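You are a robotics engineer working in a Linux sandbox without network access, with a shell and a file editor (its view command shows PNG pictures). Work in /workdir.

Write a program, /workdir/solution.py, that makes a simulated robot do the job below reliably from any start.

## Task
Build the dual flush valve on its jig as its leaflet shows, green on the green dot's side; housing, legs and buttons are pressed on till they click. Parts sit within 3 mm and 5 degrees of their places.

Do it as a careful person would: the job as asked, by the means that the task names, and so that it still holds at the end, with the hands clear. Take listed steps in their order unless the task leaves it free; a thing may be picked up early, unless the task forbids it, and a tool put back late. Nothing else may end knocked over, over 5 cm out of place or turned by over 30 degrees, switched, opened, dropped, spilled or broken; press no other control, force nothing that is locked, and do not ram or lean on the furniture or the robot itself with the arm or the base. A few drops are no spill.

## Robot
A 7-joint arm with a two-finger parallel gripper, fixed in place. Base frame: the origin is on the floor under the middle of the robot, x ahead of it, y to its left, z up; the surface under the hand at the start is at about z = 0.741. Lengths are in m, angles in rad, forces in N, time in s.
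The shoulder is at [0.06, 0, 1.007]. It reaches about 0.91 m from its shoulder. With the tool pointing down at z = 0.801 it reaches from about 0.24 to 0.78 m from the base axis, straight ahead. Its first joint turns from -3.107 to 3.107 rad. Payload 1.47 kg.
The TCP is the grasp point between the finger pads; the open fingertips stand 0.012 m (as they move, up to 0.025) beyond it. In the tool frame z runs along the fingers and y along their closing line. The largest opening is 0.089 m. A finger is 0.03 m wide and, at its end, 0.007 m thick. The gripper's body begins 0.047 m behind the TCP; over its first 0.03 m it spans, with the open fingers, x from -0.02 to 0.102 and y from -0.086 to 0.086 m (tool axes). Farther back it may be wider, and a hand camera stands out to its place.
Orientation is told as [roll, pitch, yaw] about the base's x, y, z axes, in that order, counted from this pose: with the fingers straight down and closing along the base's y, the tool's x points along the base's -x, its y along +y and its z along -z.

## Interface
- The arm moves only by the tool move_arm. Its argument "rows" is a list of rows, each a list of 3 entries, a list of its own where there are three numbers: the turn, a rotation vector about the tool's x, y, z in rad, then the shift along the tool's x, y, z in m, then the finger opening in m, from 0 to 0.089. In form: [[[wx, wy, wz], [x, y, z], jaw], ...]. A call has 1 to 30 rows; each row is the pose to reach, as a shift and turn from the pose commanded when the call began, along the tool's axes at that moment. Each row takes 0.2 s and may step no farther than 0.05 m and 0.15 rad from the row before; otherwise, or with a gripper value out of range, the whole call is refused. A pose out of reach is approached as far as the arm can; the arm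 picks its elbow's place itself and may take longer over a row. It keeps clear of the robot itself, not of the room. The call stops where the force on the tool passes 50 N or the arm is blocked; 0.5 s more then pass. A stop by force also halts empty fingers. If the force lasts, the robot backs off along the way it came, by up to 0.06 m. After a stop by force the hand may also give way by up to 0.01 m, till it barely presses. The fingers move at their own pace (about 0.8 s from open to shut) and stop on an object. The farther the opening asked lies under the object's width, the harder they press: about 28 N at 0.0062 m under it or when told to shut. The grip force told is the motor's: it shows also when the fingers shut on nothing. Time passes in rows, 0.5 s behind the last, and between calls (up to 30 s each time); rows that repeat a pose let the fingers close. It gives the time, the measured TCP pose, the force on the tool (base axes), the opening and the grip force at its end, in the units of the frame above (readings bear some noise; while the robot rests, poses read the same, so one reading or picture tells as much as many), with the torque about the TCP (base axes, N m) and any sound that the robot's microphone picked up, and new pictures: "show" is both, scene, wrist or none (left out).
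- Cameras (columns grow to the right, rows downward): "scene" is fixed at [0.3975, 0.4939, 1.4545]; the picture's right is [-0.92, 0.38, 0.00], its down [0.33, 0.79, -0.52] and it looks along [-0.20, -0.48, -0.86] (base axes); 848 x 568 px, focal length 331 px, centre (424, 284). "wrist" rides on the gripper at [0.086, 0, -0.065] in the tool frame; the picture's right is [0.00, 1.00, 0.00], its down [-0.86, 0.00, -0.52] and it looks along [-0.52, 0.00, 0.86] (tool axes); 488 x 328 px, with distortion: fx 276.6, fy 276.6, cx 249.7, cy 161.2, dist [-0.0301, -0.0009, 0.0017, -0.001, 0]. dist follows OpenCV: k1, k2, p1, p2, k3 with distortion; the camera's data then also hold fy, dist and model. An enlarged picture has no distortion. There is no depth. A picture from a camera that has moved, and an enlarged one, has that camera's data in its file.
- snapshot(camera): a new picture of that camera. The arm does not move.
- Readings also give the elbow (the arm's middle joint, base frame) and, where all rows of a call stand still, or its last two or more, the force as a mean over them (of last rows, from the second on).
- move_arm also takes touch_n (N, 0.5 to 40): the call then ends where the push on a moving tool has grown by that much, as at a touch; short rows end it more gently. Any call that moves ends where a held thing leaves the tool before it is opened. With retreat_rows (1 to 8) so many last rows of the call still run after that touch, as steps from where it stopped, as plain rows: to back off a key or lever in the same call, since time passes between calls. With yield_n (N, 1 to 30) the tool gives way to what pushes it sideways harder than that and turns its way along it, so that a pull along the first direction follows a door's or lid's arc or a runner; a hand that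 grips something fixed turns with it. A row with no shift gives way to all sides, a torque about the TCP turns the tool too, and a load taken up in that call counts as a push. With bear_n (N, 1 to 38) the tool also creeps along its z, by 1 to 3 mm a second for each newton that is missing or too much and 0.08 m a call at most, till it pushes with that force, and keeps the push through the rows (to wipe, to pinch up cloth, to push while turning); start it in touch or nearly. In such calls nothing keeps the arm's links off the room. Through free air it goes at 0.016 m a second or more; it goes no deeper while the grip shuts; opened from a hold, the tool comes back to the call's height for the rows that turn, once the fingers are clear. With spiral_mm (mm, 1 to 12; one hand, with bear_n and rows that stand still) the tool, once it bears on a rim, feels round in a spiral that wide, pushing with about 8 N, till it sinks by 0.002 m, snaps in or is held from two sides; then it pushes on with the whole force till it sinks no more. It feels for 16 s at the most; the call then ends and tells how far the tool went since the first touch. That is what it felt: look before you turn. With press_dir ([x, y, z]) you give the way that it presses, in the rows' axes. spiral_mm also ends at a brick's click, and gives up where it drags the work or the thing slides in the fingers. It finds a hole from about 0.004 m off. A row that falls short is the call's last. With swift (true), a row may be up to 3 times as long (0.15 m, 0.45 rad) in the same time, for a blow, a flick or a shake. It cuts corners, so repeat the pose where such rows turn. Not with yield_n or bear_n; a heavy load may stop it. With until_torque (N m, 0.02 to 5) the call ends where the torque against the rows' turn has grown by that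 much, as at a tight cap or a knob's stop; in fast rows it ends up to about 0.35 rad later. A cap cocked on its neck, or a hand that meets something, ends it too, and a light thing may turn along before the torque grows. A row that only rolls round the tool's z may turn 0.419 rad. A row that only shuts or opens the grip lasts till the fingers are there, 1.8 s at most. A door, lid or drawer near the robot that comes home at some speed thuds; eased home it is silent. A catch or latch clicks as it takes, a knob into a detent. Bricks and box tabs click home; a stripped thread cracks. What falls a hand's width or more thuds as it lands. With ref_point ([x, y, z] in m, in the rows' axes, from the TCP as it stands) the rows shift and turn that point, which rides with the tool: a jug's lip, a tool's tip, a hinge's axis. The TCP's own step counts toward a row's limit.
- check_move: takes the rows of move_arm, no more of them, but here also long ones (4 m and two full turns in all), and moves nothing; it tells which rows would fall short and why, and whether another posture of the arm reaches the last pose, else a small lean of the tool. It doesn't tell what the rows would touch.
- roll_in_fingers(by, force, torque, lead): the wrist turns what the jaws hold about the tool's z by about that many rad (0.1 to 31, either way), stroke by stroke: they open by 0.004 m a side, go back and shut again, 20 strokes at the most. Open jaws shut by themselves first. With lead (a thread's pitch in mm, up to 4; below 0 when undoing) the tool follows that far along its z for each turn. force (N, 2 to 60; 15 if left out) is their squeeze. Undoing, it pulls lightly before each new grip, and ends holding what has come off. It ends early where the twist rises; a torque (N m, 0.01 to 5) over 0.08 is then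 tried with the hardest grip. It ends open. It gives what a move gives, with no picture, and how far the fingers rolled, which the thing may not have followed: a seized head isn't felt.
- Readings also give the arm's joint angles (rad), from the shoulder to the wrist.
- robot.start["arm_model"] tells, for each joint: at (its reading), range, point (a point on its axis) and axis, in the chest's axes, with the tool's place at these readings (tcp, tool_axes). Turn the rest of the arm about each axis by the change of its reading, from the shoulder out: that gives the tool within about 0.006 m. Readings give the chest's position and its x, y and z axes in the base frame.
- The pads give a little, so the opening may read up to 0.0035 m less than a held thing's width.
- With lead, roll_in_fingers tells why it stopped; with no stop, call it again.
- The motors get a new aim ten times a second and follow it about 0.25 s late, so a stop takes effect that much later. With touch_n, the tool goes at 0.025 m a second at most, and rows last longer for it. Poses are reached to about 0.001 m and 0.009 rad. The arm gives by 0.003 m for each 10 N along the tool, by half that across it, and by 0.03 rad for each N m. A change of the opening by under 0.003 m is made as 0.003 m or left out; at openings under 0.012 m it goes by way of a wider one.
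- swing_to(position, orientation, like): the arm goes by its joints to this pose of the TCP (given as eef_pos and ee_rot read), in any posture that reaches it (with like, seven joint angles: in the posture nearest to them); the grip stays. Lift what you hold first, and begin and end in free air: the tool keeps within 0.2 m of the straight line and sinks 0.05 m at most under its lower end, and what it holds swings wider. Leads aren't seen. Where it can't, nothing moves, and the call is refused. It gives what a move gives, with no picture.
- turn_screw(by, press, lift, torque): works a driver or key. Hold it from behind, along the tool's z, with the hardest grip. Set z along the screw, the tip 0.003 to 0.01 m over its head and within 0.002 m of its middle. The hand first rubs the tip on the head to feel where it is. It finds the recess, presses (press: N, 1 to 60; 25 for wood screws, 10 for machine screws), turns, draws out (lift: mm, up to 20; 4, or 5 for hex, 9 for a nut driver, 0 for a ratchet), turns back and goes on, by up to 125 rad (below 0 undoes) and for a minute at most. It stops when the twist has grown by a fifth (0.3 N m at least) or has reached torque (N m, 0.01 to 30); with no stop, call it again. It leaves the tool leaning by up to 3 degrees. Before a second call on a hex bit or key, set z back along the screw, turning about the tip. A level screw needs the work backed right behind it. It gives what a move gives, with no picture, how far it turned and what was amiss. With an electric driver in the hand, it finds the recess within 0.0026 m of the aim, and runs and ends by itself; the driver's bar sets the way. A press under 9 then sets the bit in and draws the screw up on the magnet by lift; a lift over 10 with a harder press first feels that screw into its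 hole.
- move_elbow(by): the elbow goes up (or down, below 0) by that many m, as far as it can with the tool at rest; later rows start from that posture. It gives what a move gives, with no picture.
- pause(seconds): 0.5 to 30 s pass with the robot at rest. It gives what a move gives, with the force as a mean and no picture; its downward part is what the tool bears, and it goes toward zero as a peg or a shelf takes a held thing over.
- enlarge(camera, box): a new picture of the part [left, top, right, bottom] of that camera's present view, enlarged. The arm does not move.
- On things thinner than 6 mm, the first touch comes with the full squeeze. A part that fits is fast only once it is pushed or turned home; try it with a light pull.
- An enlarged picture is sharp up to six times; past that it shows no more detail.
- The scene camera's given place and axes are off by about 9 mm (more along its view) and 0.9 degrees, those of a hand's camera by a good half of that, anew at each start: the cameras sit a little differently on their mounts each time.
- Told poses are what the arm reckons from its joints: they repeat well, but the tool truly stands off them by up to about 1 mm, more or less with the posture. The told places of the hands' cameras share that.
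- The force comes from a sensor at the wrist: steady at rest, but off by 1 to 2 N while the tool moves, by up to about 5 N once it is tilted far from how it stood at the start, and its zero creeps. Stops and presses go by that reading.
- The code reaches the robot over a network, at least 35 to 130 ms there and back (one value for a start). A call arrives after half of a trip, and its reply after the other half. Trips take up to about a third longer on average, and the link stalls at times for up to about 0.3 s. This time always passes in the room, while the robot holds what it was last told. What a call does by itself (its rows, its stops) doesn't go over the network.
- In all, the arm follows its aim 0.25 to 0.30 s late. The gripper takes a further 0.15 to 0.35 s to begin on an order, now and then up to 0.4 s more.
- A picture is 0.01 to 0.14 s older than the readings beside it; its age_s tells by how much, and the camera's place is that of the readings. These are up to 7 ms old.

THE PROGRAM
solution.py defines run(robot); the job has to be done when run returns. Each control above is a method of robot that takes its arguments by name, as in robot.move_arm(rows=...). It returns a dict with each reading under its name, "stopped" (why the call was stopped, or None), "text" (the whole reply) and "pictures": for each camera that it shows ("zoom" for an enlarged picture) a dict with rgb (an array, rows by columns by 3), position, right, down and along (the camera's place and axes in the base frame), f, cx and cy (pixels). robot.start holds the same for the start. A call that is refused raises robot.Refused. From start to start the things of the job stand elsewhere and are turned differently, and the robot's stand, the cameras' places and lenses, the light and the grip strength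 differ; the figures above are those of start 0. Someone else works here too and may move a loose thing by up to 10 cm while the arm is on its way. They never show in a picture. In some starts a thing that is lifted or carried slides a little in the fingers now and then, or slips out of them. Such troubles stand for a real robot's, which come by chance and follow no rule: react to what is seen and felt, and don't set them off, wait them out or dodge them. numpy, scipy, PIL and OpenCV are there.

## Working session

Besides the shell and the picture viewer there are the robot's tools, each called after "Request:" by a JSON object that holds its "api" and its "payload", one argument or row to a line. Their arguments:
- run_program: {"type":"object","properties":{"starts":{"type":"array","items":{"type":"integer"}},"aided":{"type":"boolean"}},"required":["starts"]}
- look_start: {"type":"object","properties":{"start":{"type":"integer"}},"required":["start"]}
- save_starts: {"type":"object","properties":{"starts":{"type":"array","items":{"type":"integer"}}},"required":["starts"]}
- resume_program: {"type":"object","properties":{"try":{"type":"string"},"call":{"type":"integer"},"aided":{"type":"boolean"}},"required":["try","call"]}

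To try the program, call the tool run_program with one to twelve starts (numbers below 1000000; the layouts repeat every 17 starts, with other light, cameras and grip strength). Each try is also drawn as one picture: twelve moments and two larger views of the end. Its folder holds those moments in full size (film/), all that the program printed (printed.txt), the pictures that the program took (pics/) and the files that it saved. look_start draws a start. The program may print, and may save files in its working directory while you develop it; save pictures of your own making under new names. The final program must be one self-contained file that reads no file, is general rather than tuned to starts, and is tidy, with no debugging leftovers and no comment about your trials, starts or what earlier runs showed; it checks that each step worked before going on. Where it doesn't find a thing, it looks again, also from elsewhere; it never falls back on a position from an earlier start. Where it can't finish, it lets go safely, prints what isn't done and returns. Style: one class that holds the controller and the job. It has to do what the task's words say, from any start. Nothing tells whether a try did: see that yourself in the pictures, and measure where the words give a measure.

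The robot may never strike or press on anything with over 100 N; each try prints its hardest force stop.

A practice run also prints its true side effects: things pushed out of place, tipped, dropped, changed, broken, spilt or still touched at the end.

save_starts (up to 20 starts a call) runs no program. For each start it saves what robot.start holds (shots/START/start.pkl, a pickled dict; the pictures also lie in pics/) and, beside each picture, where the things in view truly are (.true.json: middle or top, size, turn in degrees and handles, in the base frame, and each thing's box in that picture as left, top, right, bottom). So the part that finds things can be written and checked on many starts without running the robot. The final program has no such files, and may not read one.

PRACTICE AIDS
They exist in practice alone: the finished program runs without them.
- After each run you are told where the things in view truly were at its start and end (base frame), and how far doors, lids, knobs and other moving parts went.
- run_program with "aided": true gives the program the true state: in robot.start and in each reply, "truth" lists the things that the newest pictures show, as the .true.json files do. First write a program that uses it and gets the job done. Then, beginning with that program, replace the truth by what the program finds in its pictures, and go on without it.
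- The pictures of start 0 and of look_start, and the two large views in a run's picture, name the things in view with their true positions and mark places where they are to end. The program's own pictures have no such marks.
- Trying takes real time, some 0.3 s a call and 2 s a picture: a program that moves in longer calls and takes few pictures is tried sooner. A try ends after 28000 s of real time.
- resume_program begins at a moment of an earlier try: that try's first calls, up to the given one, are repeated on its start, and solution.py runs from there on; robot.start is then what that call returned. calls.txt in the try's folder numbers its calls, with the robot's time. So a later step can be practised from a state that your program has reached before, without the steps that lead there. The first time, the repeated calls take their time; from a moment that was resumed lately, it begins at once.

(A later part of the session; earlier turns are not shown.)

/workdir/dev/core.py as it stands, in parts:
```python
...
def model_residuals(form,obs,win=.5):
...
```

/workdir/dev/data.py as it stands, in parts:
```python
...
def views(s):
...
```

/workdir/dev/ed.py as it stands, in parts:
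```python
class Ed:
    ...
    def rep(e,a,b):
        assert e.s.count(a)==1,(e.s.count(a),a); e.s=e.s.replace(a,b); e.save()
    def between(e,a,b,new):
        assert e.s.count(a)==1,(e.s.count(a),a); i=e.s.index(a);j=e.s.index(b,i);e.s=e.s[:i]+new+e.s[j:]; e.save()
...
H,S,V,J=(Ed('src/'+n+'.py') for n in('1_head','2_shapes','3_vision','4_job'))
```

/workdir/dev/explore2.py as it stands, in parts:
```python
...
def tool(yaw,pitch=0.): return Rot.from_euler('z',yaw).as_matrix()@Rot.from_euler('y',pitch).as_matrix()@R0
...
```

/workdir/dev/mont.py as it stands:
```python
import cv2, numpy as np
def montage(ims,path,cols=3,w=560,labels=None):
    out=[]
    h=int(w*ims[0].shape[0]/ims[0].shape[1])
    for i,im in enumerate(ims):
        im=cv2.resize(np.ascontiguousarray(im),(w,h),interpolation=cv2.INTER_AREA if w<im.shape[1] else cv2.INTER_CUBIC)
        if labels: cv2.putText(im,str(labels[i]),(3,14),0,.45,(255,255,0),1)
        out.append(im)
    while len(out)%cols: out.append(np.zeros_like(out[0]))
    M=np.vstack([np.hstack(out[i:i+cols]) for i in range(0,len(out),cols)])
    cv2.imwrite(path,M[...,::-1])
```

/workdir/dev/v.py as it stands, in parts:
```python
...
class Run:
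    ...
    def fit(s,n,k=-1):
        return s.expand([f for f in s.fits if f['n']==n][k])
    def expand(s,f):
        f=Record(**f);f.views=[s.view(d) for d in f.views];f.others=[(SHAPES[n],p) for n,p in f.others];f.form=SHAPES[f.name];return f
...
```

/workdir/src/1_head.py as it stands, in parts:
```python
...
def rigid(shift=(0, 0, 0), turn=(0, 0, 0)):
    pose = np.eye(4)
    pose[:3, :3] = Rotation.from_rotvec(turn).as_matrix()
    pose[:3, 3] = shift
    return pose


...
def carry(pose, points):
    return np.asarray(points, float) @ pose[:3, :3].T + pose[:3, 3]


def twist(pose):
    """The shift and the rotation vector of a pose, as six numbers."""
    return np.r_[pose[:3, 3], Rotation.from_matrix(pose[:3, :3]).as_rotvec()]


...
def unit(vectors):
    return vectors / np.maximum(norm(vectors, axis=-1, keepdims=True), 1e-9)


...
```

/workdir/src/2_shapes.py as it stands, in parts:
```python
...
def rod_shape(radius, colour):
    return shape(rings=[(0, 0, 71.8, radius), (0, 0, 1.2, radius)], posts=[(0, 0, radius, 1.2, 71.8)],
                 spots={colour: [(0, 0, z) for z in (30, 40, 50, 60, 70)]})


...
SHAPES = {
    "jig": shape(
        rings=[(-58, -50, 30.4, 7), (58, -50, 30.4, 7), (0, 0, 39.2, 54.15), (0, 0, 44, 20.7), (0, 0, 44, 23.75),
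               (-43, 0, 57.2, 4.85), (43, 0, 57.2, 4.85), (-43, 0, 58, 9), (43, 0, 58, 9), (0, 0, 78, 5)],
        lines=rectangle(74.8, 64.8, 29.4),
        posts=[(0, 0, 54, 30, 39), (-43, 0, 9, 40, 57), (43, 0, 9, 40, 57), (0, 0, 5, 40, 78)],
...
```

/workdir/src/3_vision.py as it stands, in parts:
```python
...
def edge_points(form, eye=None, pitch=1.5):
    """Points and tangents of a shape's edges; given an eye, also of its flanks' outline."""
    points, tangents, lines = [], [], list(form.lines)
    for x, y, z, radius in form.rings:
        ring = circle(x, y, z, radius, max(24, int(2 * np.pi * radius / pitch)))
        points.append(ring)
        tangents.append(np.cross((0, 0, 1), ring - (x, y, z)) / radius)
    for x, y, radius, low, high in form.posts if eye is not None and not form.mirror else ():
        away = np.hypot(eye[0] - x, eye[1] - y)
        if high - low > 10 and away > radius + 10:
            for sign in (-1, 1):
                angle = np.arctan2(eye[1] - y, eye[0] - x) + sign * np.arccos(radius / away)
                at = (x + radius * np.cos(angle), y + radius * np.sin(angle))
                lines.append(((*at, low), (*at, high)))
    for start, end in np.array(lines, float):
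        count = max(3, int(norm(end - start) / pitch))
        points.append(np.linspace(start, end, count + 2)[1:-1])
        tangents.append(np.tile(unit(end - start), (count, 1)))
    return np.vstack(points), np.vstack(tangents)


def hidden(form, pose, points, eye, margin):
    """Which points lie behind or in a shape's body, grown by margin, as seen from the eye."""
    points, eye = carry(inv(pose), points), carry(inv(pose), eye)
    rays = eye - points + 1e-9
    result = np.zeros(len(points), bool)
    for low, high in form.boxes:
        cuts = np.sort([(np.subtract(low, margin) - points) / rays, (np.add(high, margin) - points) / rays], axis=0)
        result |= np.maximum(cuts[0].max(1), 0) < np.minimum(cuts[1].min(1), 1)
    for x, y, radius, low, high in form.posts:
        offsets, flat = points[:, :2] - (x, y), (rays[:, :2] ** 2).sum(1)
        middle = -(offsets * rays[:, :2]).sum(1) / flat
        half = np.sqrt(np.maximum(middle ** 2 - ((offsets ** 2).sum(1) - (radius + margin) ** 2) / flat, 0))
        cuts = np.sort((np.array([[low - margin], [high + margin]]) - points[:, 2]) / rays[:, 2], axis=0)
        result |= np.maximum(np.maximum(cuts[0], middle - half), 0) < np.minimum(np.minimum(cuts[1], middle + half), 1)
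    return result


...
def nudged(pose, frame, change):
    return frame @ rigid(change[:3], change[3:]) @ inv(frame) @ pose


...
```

```bash
cd /workdir; sed -n 330,700p src/4_job.py; cat dev/harness.py dev/build.py dev/ed.py
```

```text
            views.append(self.overview())
            if count < 3:
                continue
            self.places = {name: self.places[name] for name in ("jig", "bench", *self.mounted)}
            self.places["leaflet"] = find_leaflet(views, bench).pose
            for name in loose:
                self.spot(name, views)
            if all(name in self.places for name in loose):
                return

    def measure(self, name, view, span=6):
        """Corrects a standing thing's place by a close picture. Tells whether the picture bears it out."""
        form, others = SHAPES[name], self.things(name)
        turn = span / 60 if form.lines else 0
        found = fit([view], form, self.places[name], (span, span, 0, 0, 0, turn), (9, 9, 0, 0, 0, 3 * turn), others=others)
        LOG("  measure", name, FIT(found, self.places[name], [view], name, others), TRUE(name, found.pose))  #D
        if found.support < 0.5 or found.share < 0.2:
            return False
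        self.places[name] = found.pose
        return True

    # ------------------------------------------------------------ handling

    def check_hold(self):
        if self.held and self.opening < self.held.opening - 2:
            name, self.held = self.held.name, None
            raise Setback(f"the {name} slipped out of the fingers")

    def fit_in_hand(self, view, pose, frame, spans, spreads):
        found = fit([view], SHAPES[self.held.name], view.tool @ pose, spans, spreads, view.tool @ frame, self.things())
        LOG("  in hand", FIT(found, view.tool @ pose, [view], self.held.name, self.things(), view.tool @ frame), TRUE(self.held.name, found.pose))  #D
        return inv(view.tool) @ found.pose if found.support > 0.45 else pose

    def pick(self, name):
        spec = PARTS[name]
        if name not in self.places:
            self.survey()
        if name not in self.places:
            raise Setback(f"the {name} is nowhere to be seen")
        grip, planned = self.plan_grip(name), self.places[name]
        self.jaw = grip.opening
        self.travel(raised(grip.tool, grip.rise))
        if not self.measure(name, self.look_at(name, planned, 25)):
            del self.places[name]
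            raise Setback(f"the {name} is no longer where it was")
        change = self.places[name] @ inv(planned)
        tool, above = change @ grip.tool, raised(change @ grip.tool, grip.rise)
        self.follow(self.line(self.tool, above, 4) + self.line(above, tool, 4.5), touch_n=4)
        if self.tool[2, 3] > tool[2, 3] + 3:
            self.move(above, 5)
            raise Setback(f"the fingers met something on their way to the {name}")
        self.set_jaw(spec.width - (6 if name == "seal ring" else 14))
        LOG("  gripped", self.opening, _D.calls[-1][2]["grasp_force"], self.force, twist(inv(tool) @ self.tool)[:3])  #D
        self.places[name] = change @ grip.turned
        if abs(self.opening - spec.width + 1) > 3 or not self.measure(name, self.look_at(name, self.places[name]), 4):
            self.set_jaw(grip.opening)
            self.move(above, 5)
            raise Setback(f"the fingers did not get hold of the {name}")
        origin = self.places.pop(name)
        self.held = Record(name=name, pose=inv(self.tool) @ origin, origin=origin, opening=self.opening)
        self.move(raised(self.tool, 26 if spec.slot is not None else 12), 5)
        self.check_hold()

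    def aim_at_guides(self, name):
        """The jig's pose as the things that guide the held part stand now."""
        spec, jig = PARTS[name], self.places["jig"]
        view = self.look(np.vstack([carry(self.places[guide], SURFACES[guide]) for guide in spec.guides]))
        view.blockers.append((spec.form, self.tool @ self.held.pose))
        shifts = []
        for guide in spec.guides:
            self.measure(guide, view, 2)
            nominal = PARTS[guide].seat if guide in PARTS else np.eye(4)
            shifts.append((self.places[guide] @ inv(nominal) @ spec.seat - jig @ spec.seat)[:3, 3] * (1, 1, 0))
        return rigid(np.mean(shifts, axis=0)) @ jig

    def insert(self, name):
        spec, held = PARTS[name], self.held
        seat = self.plan_seat(name)
        self.travel(raised(self.places["jig"] @ seat @ inv(held.pose), spec.stroke + 30))
        self.check_hold()
        pads = rigid(carry(held.pose, (0, 0, (spec.hold + min(SURFACES[name][:, 2].max(), spec.hold + 36)) / 2)))
        held.pose = self.fit_in_hand(self.look_at(name, self.tool @ held.pose), held.pose, pads,
                                     (0, 0, 6, 0, 0.12, 0), (0.15, 0.3, 5, 0.003, 0.1, 0.003))
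        seat = self.aim_at_guides(name) @ seat
        for hop in HOPS:
            tool = seat @ inv(held.pose) @ rigid((*hop, 0))
            self.settle(raised(tool, spec.stroke + 4), held.pose[:3, 3])
            self.move(raised(self.tool, -spec.stroke - 4 + (spec.drop or -7)), 1.6, touch_n=6)
            height = (self.tool @ held.pose)[2, 3] - seat[2, 3]
            LOG("  lowered", hop, self.force @ self.places["jig"][:3, :3], (self.tool @ held.pose - seat)[:3, 3] @ self.places["jig"][:3, :3], TRUE(name, seat))  #D
            self.check_hold()
            if height < spec.drop + 4:
                break
            self.move(raised(self.tool, spec.stroke + 4 - height), 4)
            foot = rigid(held.pose[:3, 3])
            held.pose = self.fit_in_hand(self.look_at(name, self.tool @ held.pose), held.pose, pads,
                                         (0, 0, 6, 0, 0.12, 0), (0.15, 0.3, 5, 0.003, 0.1, 0.003))
        else:
            raise Setback(f"the {name} does not go onto its seat")
        self.set_jaw(spec.width + 7)
        self.held = None
        self.move(raised(self.tool, SURFACES[name][:, 2].max() - spec.hold + 8), 7)
        self.places[name] = self.places["jig"] @ spec.seat
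        self.mounted.append(name)

    def press(self, name):
        """Presses on a part's top with the fingertips till it clicks, without pushing it sideways."""
        spec = PARTS[name]
        self.set_jaw(31 if name == "housing" else 0)
        tip = (0, 0, fingertip(self.jaw))
        top = carry(self.places[name], (0, 0, max(ring[2] for ring in spec.form.rings)))
        self.settle(tool_pose(top + (0, 0, tip[2] + 7), lean_and_yaw(self.tool)[1]), tip)
        rest, spot, depth = self.force, carry(self.tool, tip), 6
        self.move(raised(self.tool, -depth), 2)
        inward = unit((self.shoulder - top) * (1, 1, 0))
        while not self.clicked and (self.force - rest)[2] < 40 and depth < 45:
            sideways = 0.15 * (self.force - rest) + 0.5 * (spot - carry(self.tool, tip)) + 0.3 * inward
            shift = np.array([*sideways[:2], -2.5])
            self.follow([rigid(shift / 2) @ self.tool, rigid(shift) @ self.tool])
            depth += 2.5
            LOG("  pressed", (carry(self.tool, tip) - top) @ self.places["jig"][:3, :3], (self.force - rest) @ self.places["jig"][:3, :3], sideways @ self.places["jig"][:3, :2])  #D
            total = locals().get("total", 0) + shift
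        self.move(rigid(-locals().get("total", np.zeros(3))) @ self.tool, 5)
        self.move(raised(self.tool, 14), 7)
        if not self.clicked:
            raise Setback(f"the {name} did not click")

    def build(self):
        self.calibrate()
        for name, spec in PARTS.items():
            for attempt in range(3):
                try:
                    LOG("==", name, attempt)  #D
                    self.clicked = False
                    if name not in self.mounted:
                        self.pick(name)
                        self.insert(name)
                    if spec.clicks:
                        self.press(name)
                    if not self.measure(name, self.look_at(name, self.places[name]), 3):
                        LOG("UNVERIFIED")  #D
                    break
                except Setback as setback:
                    print(setback)
                    LOG("SETBACK", setback)  #D
                    if self.held:
                        return
            else:
                return


def run(robot):
    ValveBuilder(robot).build()


# ---- development harness
import pickle as _pk, time as _time, traceback as _tb
np.set_printoptions(precision=2, suppress=True, linewidth=200)
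_D = Record(out=None, calls=[], fits=[], truth={}, t=0, n=0, views={})
_NM = {'seal ring':'seal ring','plunger':'plunger tube','float':'yellow float','ring weight':'ring weight','housing':'valve housing','block':'drilled block','bridge':'black bridge','bezel':'button bezel','green button':'large flush button','blue button':'small flush button','jig':'valve base','green rod':'green push rod','blue rod':'blue push rod','first leg':'bridge leg','second leg':'bridge leg','leaflet':'leaflet'}
def LOG(*a):
    text = ' '.join('%.2f' % x if isinstance(x, float) else ' '.join(str(x).split()).replace('[ ', '[') if isinstance(x, np.ndarray) else str(x) for x in a)
    if _D.out: _D.out.write(f'{_D.n} {text}\n'); _D.out.flush()
    elif getattr(_D, 'echo', 0): print(_D.n, text)
def TRUE(name, pose):
    ts = _D.truth.get(_NM.get(name))
    if not ts: return ''
    es = [(carry(pose, (0, 0, t['size'][2] * 500)) - 1000 * np.array(t['centre']), t) for t in ts]
    e, t = min(es, key=lambda x: norm(x[0]))
    return 'T(%.1f %.1f %.1f tilt %s)' % (*e, t.get('tilt'))
def FIT(found, guess, views, name, others, frame=None):
    frame = guess if frame is None else frame
    _D.fits.append(dict(n=_D.n, name=name, pose=found.pose, guess=guess, frame=frame, support=found.support, others=[([k for k in SHAPES if SHAPES[k] is f][0], p) for f, p in others],
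        views=[dict(call=v.call, pose=v.pose, tool=v.tool, opening=v.opening, blockers=[(vars(f), p) for f, p in v.blockers]) for v in views]))
    d = twist(inv(frame) @ found.pose @ inv(guess) @ frame)
    return 's%.2f v%.2f d(%.2f %.2f %.2f|%.0f %.0f %.0f)' % (found.support, found.share, *d[:3], *d[3:] * 1e3)
_make_view = make_view
def make_view(picture):
    v = _make_view(picture); v.call = _D.n; return v
class _Spy:
    def __init__(s, robot): s._r = robot; s.start = robot.start; s.Refused = robot.Refused; s._note('start', {}, robot.start)
    def _note(s, name, kw, r):
        _D.n = len(_D.calls); r = dict(r)
        r['pictures'] = {k: {**p, 'rgb': cv2.imencode('.png', p['rgb'])[1]} for k, p in r.get('pictures', {}).items()}
        _D.calls.append((name, kw, r))
        if r.get('truth'):
            _D.truth = {}
            for t in r['truth']: _D.truth.setdefault(t['name'], []).append(t)
        if r.get('stopped') and 'touch' not in str(r['stopped']): LOG('    STOP', str(r['stopped'])[:150])
        for k in r:
            if 'sound' in k or 'heard' in k: LOG('    SOUND', k, r[k])
    def __getattr__(s, name):
        def call(**kw):
            r = getattr(s._r, name)(**kw); s._note(name, kw, r); return r
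        return call
_run = run
def run(robot):
    _D.out = open('log.txt', 'w'); t0 = _time.time()
    try: _run(_Spy(robot))
    except Exception: LOG(_tb.format_exc()); print(_tb.format_exc()[-600:])
    LOG('END real %.0f cpu %.0f' % (_time.time() - t0, _time.process_time()))
    _pk.dump(dict(calls=_D.calls, fits=_D.fits), open('log.pkl', 'wb'))
import glob,sys
src=''.join(open(f).read() for f in sorted(glob.glob('/workdir/src/[0-9]_*.py')))
if 'final' in sys.argv: src=''.join(l for l in src.splitlines(True) if not l.rstrip().endswith('#D'))
else: src+=open('/workdir/dev/harness.py').read()+''.join(open(f).read() for f in sys.argv[1:])
compile(src,'solution.py','exec');open('/workdir/solution.py','w').write(src);print(len(src.splitlines()),'lines')
class Ed:
    def __init__(e,f): e.f='/workdir/'+f; e.s=open(e.f).read()
    def rep(e,a,b):
        assert e.s.count(a)==1,(e.s.count(a),a); e.s=e.s.replace(a,b); e.save()
    def between(e,a,b,new):
        assert e.s.count(a)==1,(e.s.count(a),a); i=e.s.index(a);j=e.s.index(b,i);e.s=e.s[:i]+new+e.s[j:]; e.save()
    def save(e): open(e.f,'w').write(e.s)
H,S,V,J=(Ed('src/'+n+'.py') for n in('1_head','2_shapes','3_vision','4_job'))
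```

View /workdir/start0/pics/000_scene.png

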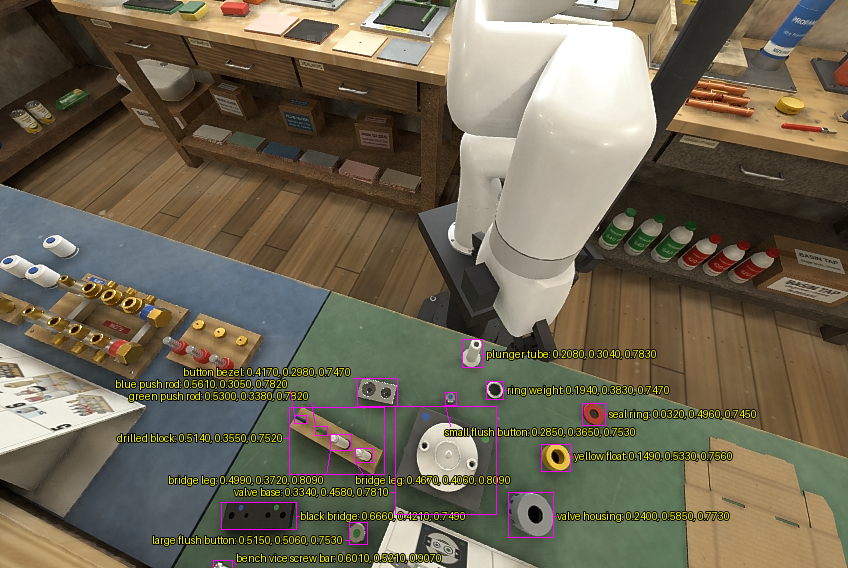

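```bash
cd /workdir/dev; cat ev.py v.py lg.sh core.py data.py t9.py t14.py; python3 ev.py 011; ls ../runs/011_start1; ls ../runs/011_start1/film
```

```text
# in-hand truth history: slides and slip-outs
from t11 import *
import core,re,os
for d in sorted(sum((glob.glob(f'/workdir/runs/{a}*') for a in sys.argv[1:]),[])):
    name=os.path.basename(d);r=Run(name);L=open(d+'/log.txt').read().splitlines();cur=None;out=[]
    for l in L:
        w=l.split()
        if len(w)>2 and w[1]=='==': cur=' '.join(w[2:-1])
        if len(w)>2 and w[1]=='gripped':
            n0=int(w[0]);ref=None;t0=r.calls[n0][2]['time_s'];jaw0=r.calls[n0][1]['rows'][-1][2];last=np.zeros(3)
            for n in range(n0,len(r.calls)):
                c,kw,rep=r.calls[n]
                if c!='move_arm': continue
                if kw['rows'][-1][2]>jaw0: break
                T=tool_of(rep);ts=[t for t in rep.get('truth',[]) if t['name']==core._NM[cur]]
                if ts:
                    t=min(ts,key=lambda t:norm(np.array(t['centre'])*1000-T[:3,3]));p=carry(inv(T),np.array(t['centre'])*1000)
                    if ref is None: ref=p
                if 'left' in str(rep['stopped']) or 'held' in str(rep['stopped']):
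                    out.append(f"{cur} OUT@{n} +{rep['time_s']-t0:.1f}s row {re.findall(r'row (\d+)',rep['stopped'])}/{len(kw['rows'])} moved {(T-tool_of(r.calls[n0][2]))[:3,3].round()} {rep.get('heard')}");break
                if ts and norm(p-ref-last)>2: out.append(f"{cur} slide@{n} +{rep['time_s']-t0:.1f}s {(p-ref-last).round(1)} tilt {t['tilt']}{' touch' if 'touch_n' in kw else ''}");last=p-ref
    print(name,'; '.join(' '.join(o.split()) for o in out))
from core import *
from mont import montage
import pickle,sys,glob
class Run:
    def __init__(s,name):
        d=pickle.load(open(glob.glob(f'/workdir/runs/*{name}/log.pkl')[-1],'rb'));s.calls=d['calls'];s.fits=d['fits']
    def pic(s,n):
        p=dict(list(s.calls[n][2]['pictures'].values())[-1]);p['rgb']=cv2.imdecode(p['rgb'],1);return p
    def view(s,d):
        v=make_view(s.pic(d['call']));v.pose=d['pose'];v.tool=d['tool'];v.opening=d['opening'];v.blockers=[(Record(**f),p) for f,p in d['blockers']];v.call=d['call'];return v
    def fit(s,n,k=-1):
        return s.expand([f for f in s.fits if f['n']==n][k])
    def expand(s,f):
        f=Record(**f);f.views=[s.view(d) for d in f.views];f.others=[(SHAPES[n],p) for n,p in f.others];f.form=SHAPES[f.name];return f
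if __name__=='__main__':
    ims=[];lab=[];W=420;cols=3;raw=0
    for a in sys.argv[1:]:
        if '_' in a: r=Run(a)
        elif a[0]=='w': W=int(a[1:])
        elif a[0]=='c': cols=int(a[1:])
        elif a=='raw': raw=1-raw
        else:
            n=int(a);fs=[r.expand(f) for f in r.fits if f['n']==n]
            im=draw(fs[0].views[0],[(f.form,f.pose,f.others) for f in {f.name:f for f in fs}.values()]) if fs and not raw else r.pic(n)['rgb']
            lab.append(f'{a} {im.shape[1]}x{im.shape[0]}');ims.append(im)
    montage(ims,'/workdir/dev/a.png',min(cols,len(ims)),W,lab)
#!/bin/bash
# lg.sh RUN from to
awk -v a=$2 -v b=$3 '($1+0>=a && $1+0<=b) || $1+0==0' /workdir/runs/$1/log.txt | grep -v -e route -e 'changed by' -e pressed | cut -c1-${4:-130} | sed 's/|-\?0 -\?0 -\?0)/)/;s/ tilt 0//;s/  */ /g'
import glob
exec(compile(''.join(open(f).read() for f in sorted(glob.glob('/workdir/src/[0-9]_*.py'))+['/workdir/dev/harness.py']),'/workdir/solution.py','exec'))
np.set_printoptions(precision=2,suppress=True,linewidth=170)
def draw(view,items,scale=1):
    im=cv2.resize(np.clip(view.rgb,0,255).astype(np.uint8),None,fx=scale,fy=scale,interpolation=cv2.INTER_CUBIC)
    for form,pose,*o in items:
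        p=edge_profiles(view,form,pose,0,*o)
        if p:
            for u in (project(view,p.points)+.5)*scale-.5: cv2.circle(im,tuple(np.rint(u).astype(int)),0 if scale<2 else 1,(255,0,255),-1)
    return im
def model_residuals(form,obs,win=.5):
    "obs: list of (view,pose[,others])"
    import copy
    for ring in form.rings:
        f=copy.copy(form);f.rings=[ring];f.lines=[];f.mirror=True;A=[];D=[];W=[]
        for v,pose,*o in obs:
            p=edge_profiles(v,f,pose,2*win,*o)
            if not p: continue
            d,w=nearest_edges(p,win);n=p.normals@pose[:3,:3];P=carry(inv(pose),p.points)-ring[:3]
            A.append(np.c_[n,(unit(P)*n).sum(1)]);D.append(d);W.append(w)
        if not A: print(ring,'unseen');continue
        A,D,W=np.vstack(A),np.concatenate(D),np.concatenate(W)
        x=np.linalg.solve((A.T*W)@A+np.eye(4)*.5,(A.T*W)@D)
        print(ring,'->',np.array(ring)+x,'w %.2f rms %.2f'%(W.mean(),np.sqrt((W*(D-A@x)**2).sum()/W.sum())))
    for line in form.lines:
        f=copy.copy(form);f.rings=[];f.lines=[line];f.mirror=True;A=[];D=[];W=[]
        for v,pose,*o in obs:
            p=edge_profiles(v,f,pose,2*win,*o)
            if not p: continue
            d,w=nearest_edges(p,win);A.append(p.normals@pose[:3,:3]);D.append(d);W.append(w)
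        if not A: print(line,'unseen');continue
        A,D,W=np.vstack(A),np.concatenate(D),np.concatenate(W)
        x=np.linalg.solve((A.T*W)@A+np.eye(3)*.5,(A.T*W)@D)
        print(np.array(line).ravel(),'shift',x,'w %.2f rms %.2f'%(W.mean(),np.sqrt((W*(D-A@x)**2).sum()/W.sum())))
import pickle,glob,numpy as np
def load(s):
    f=[x for x in glob.glob(f'/workdir/runs/00[456]_start{s}/log.pkl')][0]
    L=pickle.load(open(f,'rb'));T={}
    for tag,r in L:
        for t in r.get('truth',[]): T[t['name']]=t
    return L,T
def views(s):
    import core as c
    L,T=load(s);V=[];last=None;M=[]
    for tag,r in L:
        if 'eef_pos' in r: last=r
        if 'zoom' in r.get('pictures',{}):
            v=c.make_view(r['pictures']['zoom']);v.tag=tag;v.jaw=last['grip_width']*1000
            v.tool=c.rigid(np.array(last['eef_pos'])*1000);v.tool[:3,:3]=c.Rotation.from_euler('xyz',last['ee_rot']).as_matrix()@np.diag([-1,1,-1])
            V.append(v)
    mount,fix,pose=pickle.load(open('/workdir/dev/cal.pkl','rb'))[s]
    for v in V: v.tool=v.told@c.inv(mount);v.blockers=[(c.hand_shape(v.jaw),v.tool)];v.pose=v.told@fix
    return V,T,pose,L
def stitched(s):
    import core as c
    V,T,pose,L=views(s);P=[r['pictures']['zoom'] for t,r in L if t=='survey quad'];out=[]
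    for k,w in enumerate([v for v in V if v.tag=='survey full']):
        v=c.make_view(c.stitch(P[4*k:4*k+4]));v.pose=w.pose;v.blockers=w.blockers;out.append(v)
    return out,T,pose,L
# offline planner test on true layouts
import core
from core import *
from data import *
import sys,time
def world(s):
    L,T=load(s);b=ValveBuilder(Record(start=L[0][1]))
    for n,tn in core._NM.items():
        t=T[tn];b.places[n]=upright(np.r_[t['centre'][:2],t['foot_top_z'][0]]*1000,np.radians(t['yaw']))
    b.places['bench']=b.places['jig']
    for n,sp in PARTS.items():
        if sp.slot is not None: b.places[n]=b.places['block']@sp.slot
    return b
if __name__=='__main__':
  for s in range(17):
    b=world(s);o=[];t0=time.time();jig=b.places['jig']
    b.tool=tool_pose(carry(jig,(0,0,250)),yaw_of(jig));b.last_joint=0
    for n,sp in PARTS.items():
        try:
            g=b.plan_grip(n);b.jaw=b.opening=g.opening
            c=b.route(raised(g.tool,g.rise))
            b.held=Record(name=n,pose=inv(g.tool)@g.turned);b.places.pop(n);b.tool=raised(g.tool,26 if sp.slot is not None else 12);b.jaw=b.opening=sp.width
            seat=b.plan_seat(n);t=jig@seat@inv(b.held.pose);c=b.route(raised(t,sp.stroke+30))
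            gap=b.clearance(raised(t,6),sp.width+8,b.obstacles())
            if g.info[0] or g.info[2]<9 or abs(g.info[3])>.1 or gap<1: o.append(f'{n}: p{g.info[0]:.2f} w{g.info[1]:.1f} gap{g.info[2]:.0f} k{g.info[3]:.1f} o{g.info[4]} sg{gap:.0f}')
            b.tool=raised(t,SURFACES[n][:,2].max()-sp.hold+10)
        except Setback as e: o.append(f'{n}: !!{e} {carry(inv(jig),b.places.get(n,b.tool)[:3,3]).round()}')
        b.held=None;b.places[n]=jig@sp.seat
    print(s,'%.0fs'%(time.time()-t0),'; '.join(o))
from t9 import *
s=int(sys.argv[1]);name=sys.argv[2];b=world(s);jig=b.places['jig']
for n,sp in PARTS.items():
    if n==name: break
    b.places[n]=jig@sp.seat
spec,pose=PARTS[name],b.places[name];print(carry(inv(jig),b.shoulder),carry(inv(jig),b.places['leaflet'][:3,3]))
R=[]
for pitch,turn in product(np.arange(-5,10)*.11,np.arange(48)*np.pi/24):
    c=np.clip(25*pitch,-8,8);tool=tool_pose(carry(pose,(0,0,spec.hold+(14-abs(c))*abs(np.sin(pitch)))),yaw_of(jig)+turn,pitch)@rigid((c,0,-25))
    rise=SURFACES[name][:,2].max()-spec.hold+14
    g=min((b.clearance(raised(tool,u),spec.width+6,carry(p,SURFACES[n])),n,u) for n,p in b.places.items() if n in('bench','leaflet','bridge','second leg','housing') and n!=name for u in (0,rise))
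    R.append((g[0],pitch,b.wrist_turn(tool),b.overreach(raised(tool,rise)),g[1],g[2]))
for p in np.arange(-5,10)*.11:
    print('; '.join('%.0f p%.2f w%.2f o%.0f %s %.0f'%r for r in sorted([r for r in R if abs(r[1]-p)<.01],reverse=True)[:3] if r[0]>0))
011_start1 green rod slide@224 +18.0s [ 0.3 -1.6 1.6] tilt 2; blue rod OUT@247 +6.7s row ['20']/22 moved [-160. 210. 186.] thud
011_start2 first leg OUT@130 +6.9s row ['19']/22 moved [-79. 68. 140.] thud
011_start3 housing OUT@103 +4.7s row ['12']/22 moved [ 60. -44. 163.] thud
011_start5 
011_start6 float slide@75 +6.6s [-0. 0.6 -4.8] tilt 0; ring weight OUT@91 +3.6s row ['8']/22 moved [ -1. 0. 163.] thud
011_start8 
calls.txt
film
film.png
log.pkl
log.txt
pics
printed.txt
solution.py
00_0s.png
01_29s.png
02_72s.png
03_98s.png
04_128s.png
05_153s.png
06_195s.png
07_235s.png
08_294s.png
09_365s.png
10_432s.png
11_516s.png
```

```bash
cd /workdir/dev; cat exp1.py | head -40; python3 - <<'E'
from v import *
r=Run('011_start5');s=r.calls[0][2]
m=s['arm_model']
for k in m: print(k,np.array(m[k]).round(3).tolist())
print([k for k in s])
t=[t for t in r.calls[5][2].get('truth',s['truth'])][0];print(t)
E
cat t11.py | head -20
```

```text
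def _run(robot):
    b=ValveBuilder.__new__(ValveBuilder);b.robot=robot;b.read(robot.start);b.jaw=6;b.clicks=0;b.shoulder=np.array([60,0,1007.])
    for box in ([208,0,290,55],[205,40,295,100],[190,200,310,280],[180,234,320,328]): robot.enlarge(camera='wrist',box=box)
    def call(poses,**kw):
        t=b.tool;b.follow(poses,**kw);r=_D.calls[-1][2];print(kw,r['time_s'],(b.tool-t)[:3,3],b.force,r['text'].split('time_s')[0][:420],r.get('heard'))
    call([rigid((2.,-2.,0))@b.tool]*2)
    call(b.line(b.tool,raised(b.tool,-9),1),touch_n=3)
    call([b.tool]*3,bear_n=10,spiral_mm=5)
    robot.enlarge(camera='wrist',box=[0,0,488,328])
    call([b.tool]*10,bear_n=10,yield_n=2)
    call([b.tool]*10,bear_n=20,yield_n=2)
    call([b.tool]*10,bear_n=20)
    b.jaw=22
    call([b.tool]*10,bear_n=1)
at [0.407, 0.027, 0.125, 1.951, -0.004, 1.163, -2.607]
range [[-3.054, 3.054], [-2.025, 2.059], [-3.054, 3.054], [-0.052, 3.159], [-3.054, 3.054], [-1.658, 3.107], [-3.054, 3.054]]
point [[0.06, 0.0, 0.0], [0.06, 0.0, 0.0], [0.067, 0.003, 0.293], [0.113, 0.03, 0.292], [0.41, 0.205, 0.227], [0.41, 0.205, 0.227], [0.476, 0.244, 0.13]]
axis [[0.0, 0.0, 1.0], [-0.396, 0.918, 0.0], [0.025, 0.011, 1.0], [-0.507, 0.862, 0.003], [0.791, 0.467, -0.396], [-0.508, 0.861, -0.0], [0.001, -0.0, -1.0]]
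from v import *
def boxes(im,v,form,pose,sc,col=(255,0,255)):
    for lo,hi in form.boxes:
        C=np.array(list(product(*zip(lo,hi))));P=np.rint((project(v,carry(pose,C))+.5)*sc).astype(int)
        for i in range(8):
            for b in (1,2,4):
                if not i&b: cv2.line(im,tuple(P[i]),tuple(P[i|b]),col,1)
def tool_of(rep):
    t=tool_pose(1000*np.array(rep['eef_pos']),0);t[:3,:3]=Rotation.from_euler('xyz',rep['ee_rot']).as_matrix()@t[:3,:3];return t
if __name__=='__main__':
  r=Run('010_start4');ims=[]
  for n in (38,40):
    p=r.pic(n);v=make_view(p);t=tool_of(r.calls[n-1][2]);im=cv2.resize(p['rgb'],None,fx=3,fy=3,interpolation=cv2.INTER_CUBIC)
    boxes(im,v,hand_shape(35),t,3);boxes(im,v,CAMERA_SHAPE,t,3,(0,255,255));ims.append(im)
  montage(ims,'a.png',2,900)Traceback (most recent call last):
  File "<stdin>", line 4, in <module>
numpy._core._exceptions._UFuncOutputCastingError: Cannot cast ufunc 'multiply' output from dtype('float64') to dtype('bool') with casting rule 'same_kind'
```

```bash
cd /workdir/dev; python3 - <<'E'
from v import *
r=Run('011_start2');s=r.calls[0][2]
for n in range(131,len(r.calls)):
    ts=[t for t in r.calls[n][2].get('truth',[]) if t['name']=='bridge leg' and t['tilt']>5]
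    if ts: print(n,ts[0]);break
E
./lg.sh 011_start1 208 246; grep -n "rod" ../runs/011_start6/log.txt | cut -c1-150; grep -h "in hand" ../runs/011_start[58]/log.txt | cut -c1-100
```

```text
209 measure bridge s0.86 v0.88 d(0.52 0.09 0.00|-0 0 -1) T(0.7 -0.3 -0.6)
209 == green rod 0
209 grip plan [7.6 0. -1.67 25.43 0. 14. ]
211 measure green rod s0.93 v0.71 d(-0.94 -0.04 -0.00) T(0.7 0.0 -1.1)
213 gripped 8.00 27.90 [0.2 -0.1 0.4] [-0.45 -0.79 -0.97]
214 measure green rod s0.82 v0.26 d(0.24 0.34 -0.00) T(0.1 0.0 -1.1 tilt 1)
215 seat plan [-0.85 0. 8.14]
218 in hand s0.84 v0.61 d(-0.01 -0.13 6.05|-1 -47 -0) T(1.4 -0.6 -6.4)
219 measure bridge s0.84 v0.54 d(0.14 0.12 -0.00) T(0.9 -0.3 -0.6)
221 lowered (0, 0) [0.42 -0.16 0.9 ] [-0.04 -0.21 50.64] T(1.8 0.0 -57.1 tilt 3)
223 in hand s0.79 v0.57 d(0.01 -0.23 4.13|1 8 0) T(0.3 0.2 -10.4 tilt 3)
225 lowered (0, 0) [0.42 -0.01 0.2 ] [0.55 0.36 46.2 ] T(0.8 0.0 -56.1 tilt 2)
227 in hand s0.82 v0.71 d(0.02 -0.09 3.80|0 -61 0) T(2.5 -1.9 -13.4 tilt 2)
230 lowered (1.5, 0) [0.21 -0.22 0.7 ] [-1.52 0.69 42.83] T(2.8 -3.0 -57.1 tilt 5)
232 in hand s0.85 v0.68 d(-0.00 -0.06 -3.60|-0 36 -0) T(1.5 -0.9 -10.8 tilt 5)
236 lowered (-1.5, 0) [-0.07 0.07 0.3 ] [1.02 0.25 -7.55] T(0.8 0.0 -3.1 tilt 3)
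239 measure green rod s0.94 v0.33 d(1.81 0.64 0.00) T(1.9 -1.5 -1.1 tilt 3)
239 == blue rod 0
239 grip plan [7.53 0. -1.6 39.11 0. 14. ]
242 measure blue rod s0.94 v0.71 d(-0.98 -0.32 -0.00) T(0.2 0.5 -1.1)
244 gripped 6.00 27.30 [0.2 -0.1 0.1] [-0.25 0.27 0.12]
245 measure blue rod s0.92 v0.23 d(-0.39 -0.25 -0.00) T(-0.2 0.6 -1.1)
246 seat plan [-1.8 3.14 7.02]
166:233 == green rod 0
169:235   measure green rod s0.84 v0.71 d(0.54 1.06 -0.00|-0 -0 0) T(-0.6 -0.0 -0.2 tilt 0)
171:238   measure green rod s0.78 v0.29 d(-0.19 -0.14 -0.00|0 -0 -0) T(0.3 0.2 -0.2 tilt 0)
178:248   measure green rod s0.89 v0.33 d(0.94 -0.20 0.00|-0 -0 -0) T(0.0 0.5 -0.2 tilt 0)
179:248 == blue rod 0
182:250   measure blue rod s0.91 v0.71 d(0.41 1.33 -0.00|-0 -0 0) T(-0.5 0.7 -0.2 tilt 0)
184:253   measure blue rod s0.84 v0.20 d(2.98 -0.03 -0.00|-0 -0 -0) T(-1.4 -2.2 -0.2 tilt 0)
185:255 SETBACK the fingers did not get hold of the blue rod
186:255 == blue rod 1
189:257   measure blue rod s0.85 v0.71 d(0.35 0.46 -0.00|-0 -0 0) T(-0.2 0.2 -0.2 tilt 0)
191:260   measure blue rod s0.86 v0.25 d(-0.00 -0.27 -0.00|-0 -0 -0) T(-0.4 0.3 -0.2 tilt 0)
198:272   measure blue rod s0.96 v0.33 d(1.23 -0.28 0.00|0 -0 -0) T(-0.7 0.3 -0.2 tilt 1)
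39   in hand s0.73 v0.76 d(-0.17 -0.24 0.70|-0 4 0) T(1.2 -0.7 -1.1 tilt 0)
56   in hand s0.76 v0.78 d(0.09 -0.15 -0.62|-3 -2 0) T(0.7 -0.1 -0.1 tilt 0)
73   in hand s0.94 v0.82 d(0.31 -0.06 -0.20|-1 -6 -0) T(1.0 -0.6 -0.0 tilt 0)
91   in hand s0.93 v0.93 d(0.07 0.15 -0.14|0 -5 0) T(-0.0 -0.2 -0.5 tilt 0)
107   in hand s0.85 v0.87 d(0.22 0.26 -0.44|-2 -3 -0) T(0.8 -0.3 0.2 tilt 0)
136   in hand s0.79 v0.77 d(0.04 0.09 0.01|5 1 0) T(0.8 -0.4 -0.7 tilt 0)
162   in hand s0.76 v0.76 d(0.03 -0.28 -0.68|-5 -1 0) T(-0.4 0.2 -0.1 tilt 1)
167   in hand s0.79 v0.77 d(0.04 -0.16 0.66|-0 3 0) T(0.0 0.3 0.0 tilt 0)
196   in hand s0.88 v0.84 d(0.14 -0.24 0.09|-0 -2 0) T(0.3 -0.4 -0.6 tilt 0)
211   in hand s0.90 v0.53 d(0.01 0.08 -0.48|-1 3 -0) T(0.4 -0.0 0.2 tilt 0)
229   in hand s0.78 v0.50 d(0.01 0.07 -2.11|-1 66 -0) T(-0.2 0.4 1.5 tilt 0)
247   in hand s0.80 v0.82 d(-0.03 -0.14 -0.14|-0 5 -0) T(0.6 -0.5 -0.1 tilt 0)
263   in hand s0.91 v0.89 d(0.04 0.36 -0.01|0 -19 0) T(1.1 -1.0 -0.9 tilt 0)
268   in hand s0.75 v0.89 d(0.05 -0.07 -0.05|-0 3 -0) T(0.8 -0.3 -0.9 tilt 1)
272   in hand s0.74 v0.89 d(0.04 -0.16 -0.06|-0 5 -0) T(0.9 -1.0 -0.3 tilt 1)
276   in hand s0.72 v0.89 d(0.04 0.18 0.15|0 -4 0) T(0.8 -0.8 -0.7 tilt 1)
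281   in hand s0.78 v0.88 d(0.03 -0.23 -0.28|-0 1 -0) T(1.6 -0.2 -0.6 tilt 1)
285   in hand s0.74 v0.88 d(0.04 -0.06 0.44|0 0 -0) T(1.2 -0.1 -1.3 tilt 1)
290   in hand s0.78 v0.87 d(0.02 0.27 -0.56|0 3 0) T(1.2 -0.2 -0.4 tilt 0)
294   in hand s0.77 v0.87 d(0.04 0.01 0.04|-0 -3 -0) T(1.5 0.0 -0.5 tilt 0)
299   in hand s0.85 v0.88 d(0.02 -0.05 -0.38|-0 -6 -0) T(1.4 -0.6 -0.0 tilt 1)
41   in hand s0.73 v0.80 d(-0.14 0.12 -0.05|0 7 -0) T(0.6 0.3 -0.1 tilt 0)
56   in hand s0.80 v0.78 d(0.10 0.28 -0.12|2 -4 -0) T(0.0 -0.5 0.8 tilt 0)
71   in hand s0.94 v0.83 d(0.34 0.22 -0.22|0 -7 -0) T(-0.2 -0.7 0.3 tilt 0)
86   in hand s0.93 v0.91 d(0.06 0.02 0.41|-0 -6 0) T(-0.1 -0.1 0.5 tilt 0)
102   in hand s0.88 v0.82 d(0.19 0.04 -0.72|0 -3 0) T(-0.0 -0.3 1.1 tilt 0)
134   in hand s0.77 v0.64 d(0.04 -0.33 0.14|-1 2 0) T(0.9 -0.8 -0.0 tilt 0)
161   in hand s0.81 v0.62 d(0.02 -0.15 -0.58|-3 -2 0) T(0.2 0.4 0.5 tilt 0)
188   in hand s0.92 v0.73 d(-0.12 -0.23 0.04|1 -2 -2) T(0.4 -0.4 0.9 tilt 0)
202   in hand s0.89 v0.56 d(-0.02 -0.04 0.49|-1 2 0) T(0.1 -0.4 -0.5 tilt 0)
220   in hand s0.90 v0.52 d(-0.01 0.11 -0.33|0 -2 0) T(-0.6 0.1 0.5 tilt 0)
239   in hand s0.81 v0.82 d(-0.06 -0.17 0.08|-0 4 1) T(0.2 -1.0 0.2 tilt 0)
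255   in hand s0.93 v0.88 d(-0.02 -0.30 -0.45|-0 -8 0) T(-0.0 -0.1 0.6 tilt 0)
260   in hand s0.77 v0.89 d(-0.02 0.28 0.02|-0 -5 -0) T(-0.1 0.1 1.1 tilt 1)
264   in hand s0.77 v0.88 d(0.02 0.09 0.40|0 5 0) T(0.5 -0.4 0.2 tilt 1)
269   in hand s0.77 v0.89 d(0.01 -0.17 -0.42|0 1 0) T(0.3 -0.4 1.0 tilt 1)
273   in hand s0.84 v0.89 d(-0.02 -0.11 0.31|0 -3 -0) T(-0.3 -0.2 0.6 tilt 0)
277   in hand s0.83 v0.89 d(0.00 0.03 0.21|-0 1 0) T(-0.1 0.0 0.5 tilt 1)
281   in hand s0.78 v0.89 d(-0.02 0.09 -0.19|0 -9 -0) T(0.1 -0.2 0.3 tilt 1)
285   in hand s0.79 v0.89 d(0.02 0.07 0.00|0 10 0) T(-0.1 -0.3 0.1 tilt 1)
289   in hand s0.89 v0.89 d(-0.02 -0.11 -0.57|0 -4 0) T(0.5 -0.3 0.3 tilt 1)
```

```bash
cd /workdir/dev; python3 v.py 011_start1 w400 c4 raw 214 218 raw 218 011_start6 253 raw 253 011_start5 229 011_start8 220 011_start6 250
```

```text
(no output)
```

View /workdir/dev/a.png

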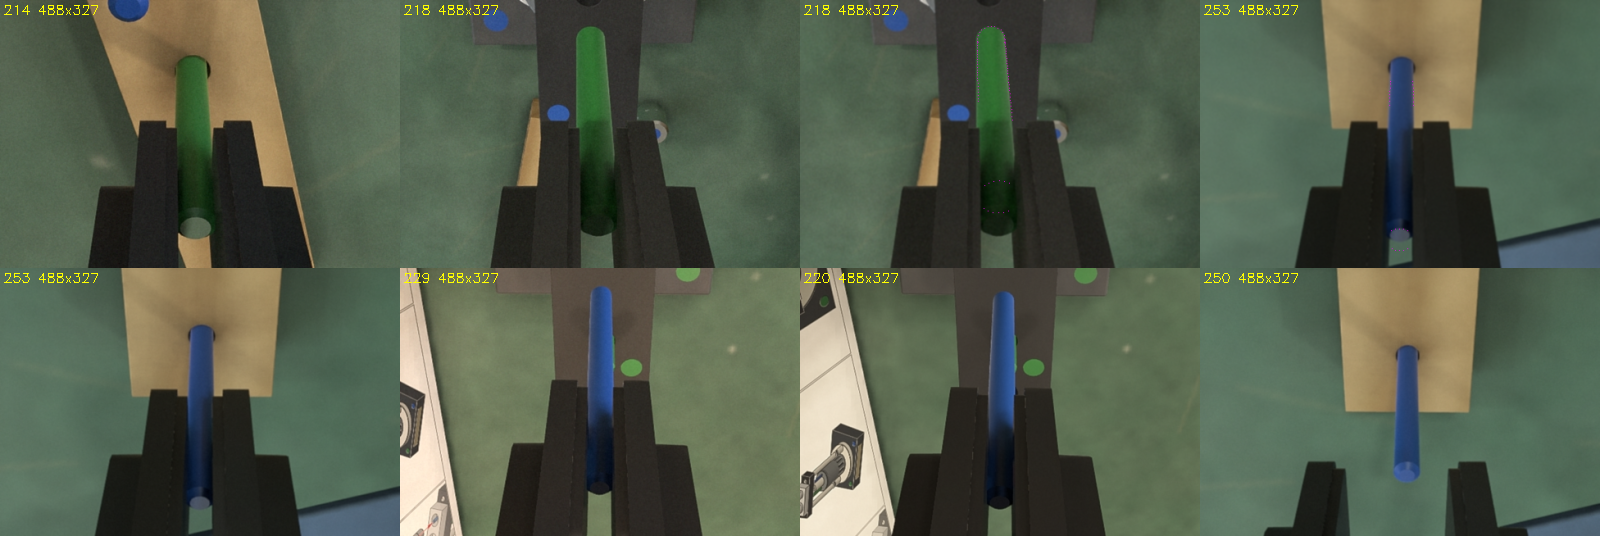

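```bash
cd /workdir/dev; python3 - <<'E'
from ed import *
S.rep("""rings=[(0, 0, 71.8, radius), (0, 0, 1.2, radius)], posts=[(0, 0, radius, 1.2, 71.8)],""",
"""rings=[(0, 0, 73, radius - 0.9), (0, 0, 0, radius - 0.9)], posts=[(0, 0, radius, 1, 72)],""")
V.between("    for x, y, radius, low, high in form.posts if eye is not None and not form.mirror else ():","def hidden",
'''    counts = [max(3, int(norm(np.subtract(*line)) / pitch)) for line in lines]
    for x, y, radius, low, high in form.posts if eye is not None and not form.mirror else ():
        away = np.hypot(eye[0] - x, eye[1] - y)
        if high - low > 10 and away > radius + 10:
            for sign in (-1, 1):
                angle = np.arctan2(eye[1] - y, eye[0] - x) + sign * np.arccos(radius / away)
                at = (x + radius * np.cos(angle), y + radius * np.sin(angle))
                lines.append(((*at, low), (*at, high)))
                counts.append(int(min(high - low, 20 + radius) / pitch))
    for (start, end), count in zip(np.array(lines, float), counts):
        points.append(np.linspace(start, end, count + 2)[1:-1])
        tangents.append(np.tile(unit(end - start), (count, 1)))
    return np.vstack(points), np.vstack(tangents)


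''')
E
cat > t15.py <<'E'
from v import *
import core
obs={'green rod':[],'blue rod':[]}
for run in ('011_start1','011_start5','011_start6','011_start8'):
    r=Run(run)
    for f in r.fits:
        if 'rod' in f['name']:
            f=r.expand(f);inh=not np.allclose(f.frame,f.guess)
            if not inh:
                g=fit(f.views,f.form,f.guess,(4,4,0,0,0,0),(9,9,0,0,0,0),others=f.others);hold=inv(f.views[0].tool)@g.pose
                print(run,f.n,'meas s%.2f v%.2f'%(g.support,g.share),twist(inv(f.guess)@g.pose)[:2]);obs[f.name].append((f.views[0],g.pose,f.others));first=1
            elif first:
                first=0;G=f.views[0].tool@hold;fr=f.views[0].tool@rigid(carry(hold,(0,0,65)));o=[]
                for ch in [(0,0),(4,.05),(-4,-.08),(3,-.05)]:
                    g=fit(f.views,f.form,nudged(G,fr,(0,0,ch[0],0,ch[1],0)),(0,0,6,0,.12,0),(.15,.3,5,.003,.1,.003),fr,f.others)
                    d=twist(inv(fr)@g.pose@inv(G)@fr);o.append('s%.2f x%.1f z%.1f p%.0f'%(g.support,d[0],d[2],d[4]*1e3))
                print(run,f.n,'HAND v%.2f'%g.share,' | '.join(o))
for n in obs: model_residuals(SHAPES[n],obs[n])
E
python3 t15.py
```

```text
011_start1 211 meas s0.87 v0.86 [-1.19  0.02]
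011_start1 214 meas s0.79 v0.45 [0.22 0.44]
011_start1 218 HAND v0.64 s0.85 x-0.0 z0.4 p6 | s0.85 x-0.2 z0.5 p7 | s0.72 x-0.2 z0.4 p-32 | s0.72 x0.1 z0.2 p-33
011_start1 239 meas s0.74 v0.54 [2.14 0.74]
011_start1 242 meas s0.89 v0.84 [-1.26 -0.26]
011_start1 245 meas s0.83 v0.34 [-0.46 -0.35]
011_start1 267 meas s0.22 v0.85 [-0.65 -1.3 ]
011_start1 287 meas s0.16 v0.82 [-3.75  1.16]
011_start5 204 meas s0.85 v0.84 [-0.09 -0.31]
011_start5 207 meas s0.82 v0.48 [-0.22 -0.01]
011_start5 211 HAND v0.69 s0.85 x-0.0 z-0.3 p7 | s0.86 x-0.2 z-0.1 p8 | s0.77 x-0.5 z-4.0 p48 | s0.85 x0.2 z-0.4 p5
011_start5 220 meas s0.75 v0.51 [1.78 0.91]
011_start5 222 meas s0.86 v0.81 [ 0.96 -0.72]
011_start5 225 meas s0.88 v0.42 [ 0.31 -0.13]
011_start5 229 HAND v0.64 s0.82 x-0.0 z0.2 p6 | s0.84 x-0.2 z0.4 p7 | s0.83 x-0.3 z0.7 p6 | s0.83 x0.2 z0.0 p5
011_start5 237 meas s0.84 v0.51 [1.28 0.47]
011_start6 235 meas s0.82 v0.81 [0.79 1.05]
011_start6 238 meas s0.81 v0.49 [-0.17 -0.32]
011_start6 241 HAND v0.67 s0.83 x-0.0 z-0.2 p3 | s0.79 x0.2 z0.3 p108 | s0.84 x-0.3 z0.1 p6 | s0.83 x0.1 z-0.3 p2
011_start6 248 meas s0.79 v0.51 [ 1.18 -0.21]
011_start6 250 meas s0.83 v0.81 [0.64 1.31]
011_start6 253 meas s0.87 v0.46 [ 0.34 -0.1 ]
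011_start6 257 meas s0.84 v0.81 [0.5 0.4]
011_start6 260 meas s0.82 v0.44 [-0.1 -0. ]
011_start6 264 HAND v0.68 s0.84 x-0.0 z-0.3 p-2 | s0.83 x-0.2 z-0.1 p-1 | s0.83 x-0.3 z-0.1 p-0 | s0.83 x0.1 z-0.4 p-4
011_start6 272 meas s0.74 v0.53 [ 0.99 -0.33]
011_start8 196 meas s0.86 v0.84 [0.56 0.81]
011_start8 199 meas s0.86 v0.48 [0.45 0.07]
011_start8 202 HAND v0.69 s0.87 x-0.0 z0.5 p7 | s0.88 x-0.2 z0.7 p8 | s0.75 x-0.5 z-2.9 p46 | s0.86 x0.1 z0.3 p6
011_start8 211 meas s0.87 v0.51 [ 0.  -0.4]
011_start8 213 meas s0.87 v0.81 [0.66 0.75]
011_start8 216 meas s0.87 v0.44 [ 0.47 -0.72]
011_start8 220 HAND v0.68 s0.86 x-0.0 z0.1 p7 | s0.87 x-0.2 z0.2 p8 | s0.73 x-0.5 z-2.2 p33 | s0.87 x0.2 z-0.0 p5
011_start8 229 meas s0.81 v0.53 [-0.84 -0.69]
(0, 0, 73, 3.1) -> [ 0.01  0.02 72.98  2.97] w 0.88 rms 0.14
(0, 0, 0, 3.1) unseen
(0, 0, 73, 2.1) -> [ 0.01  0.01 72.99  1.99] w 0.80 rms 0.16
(0, 0, 0, 2.1) unseen
```

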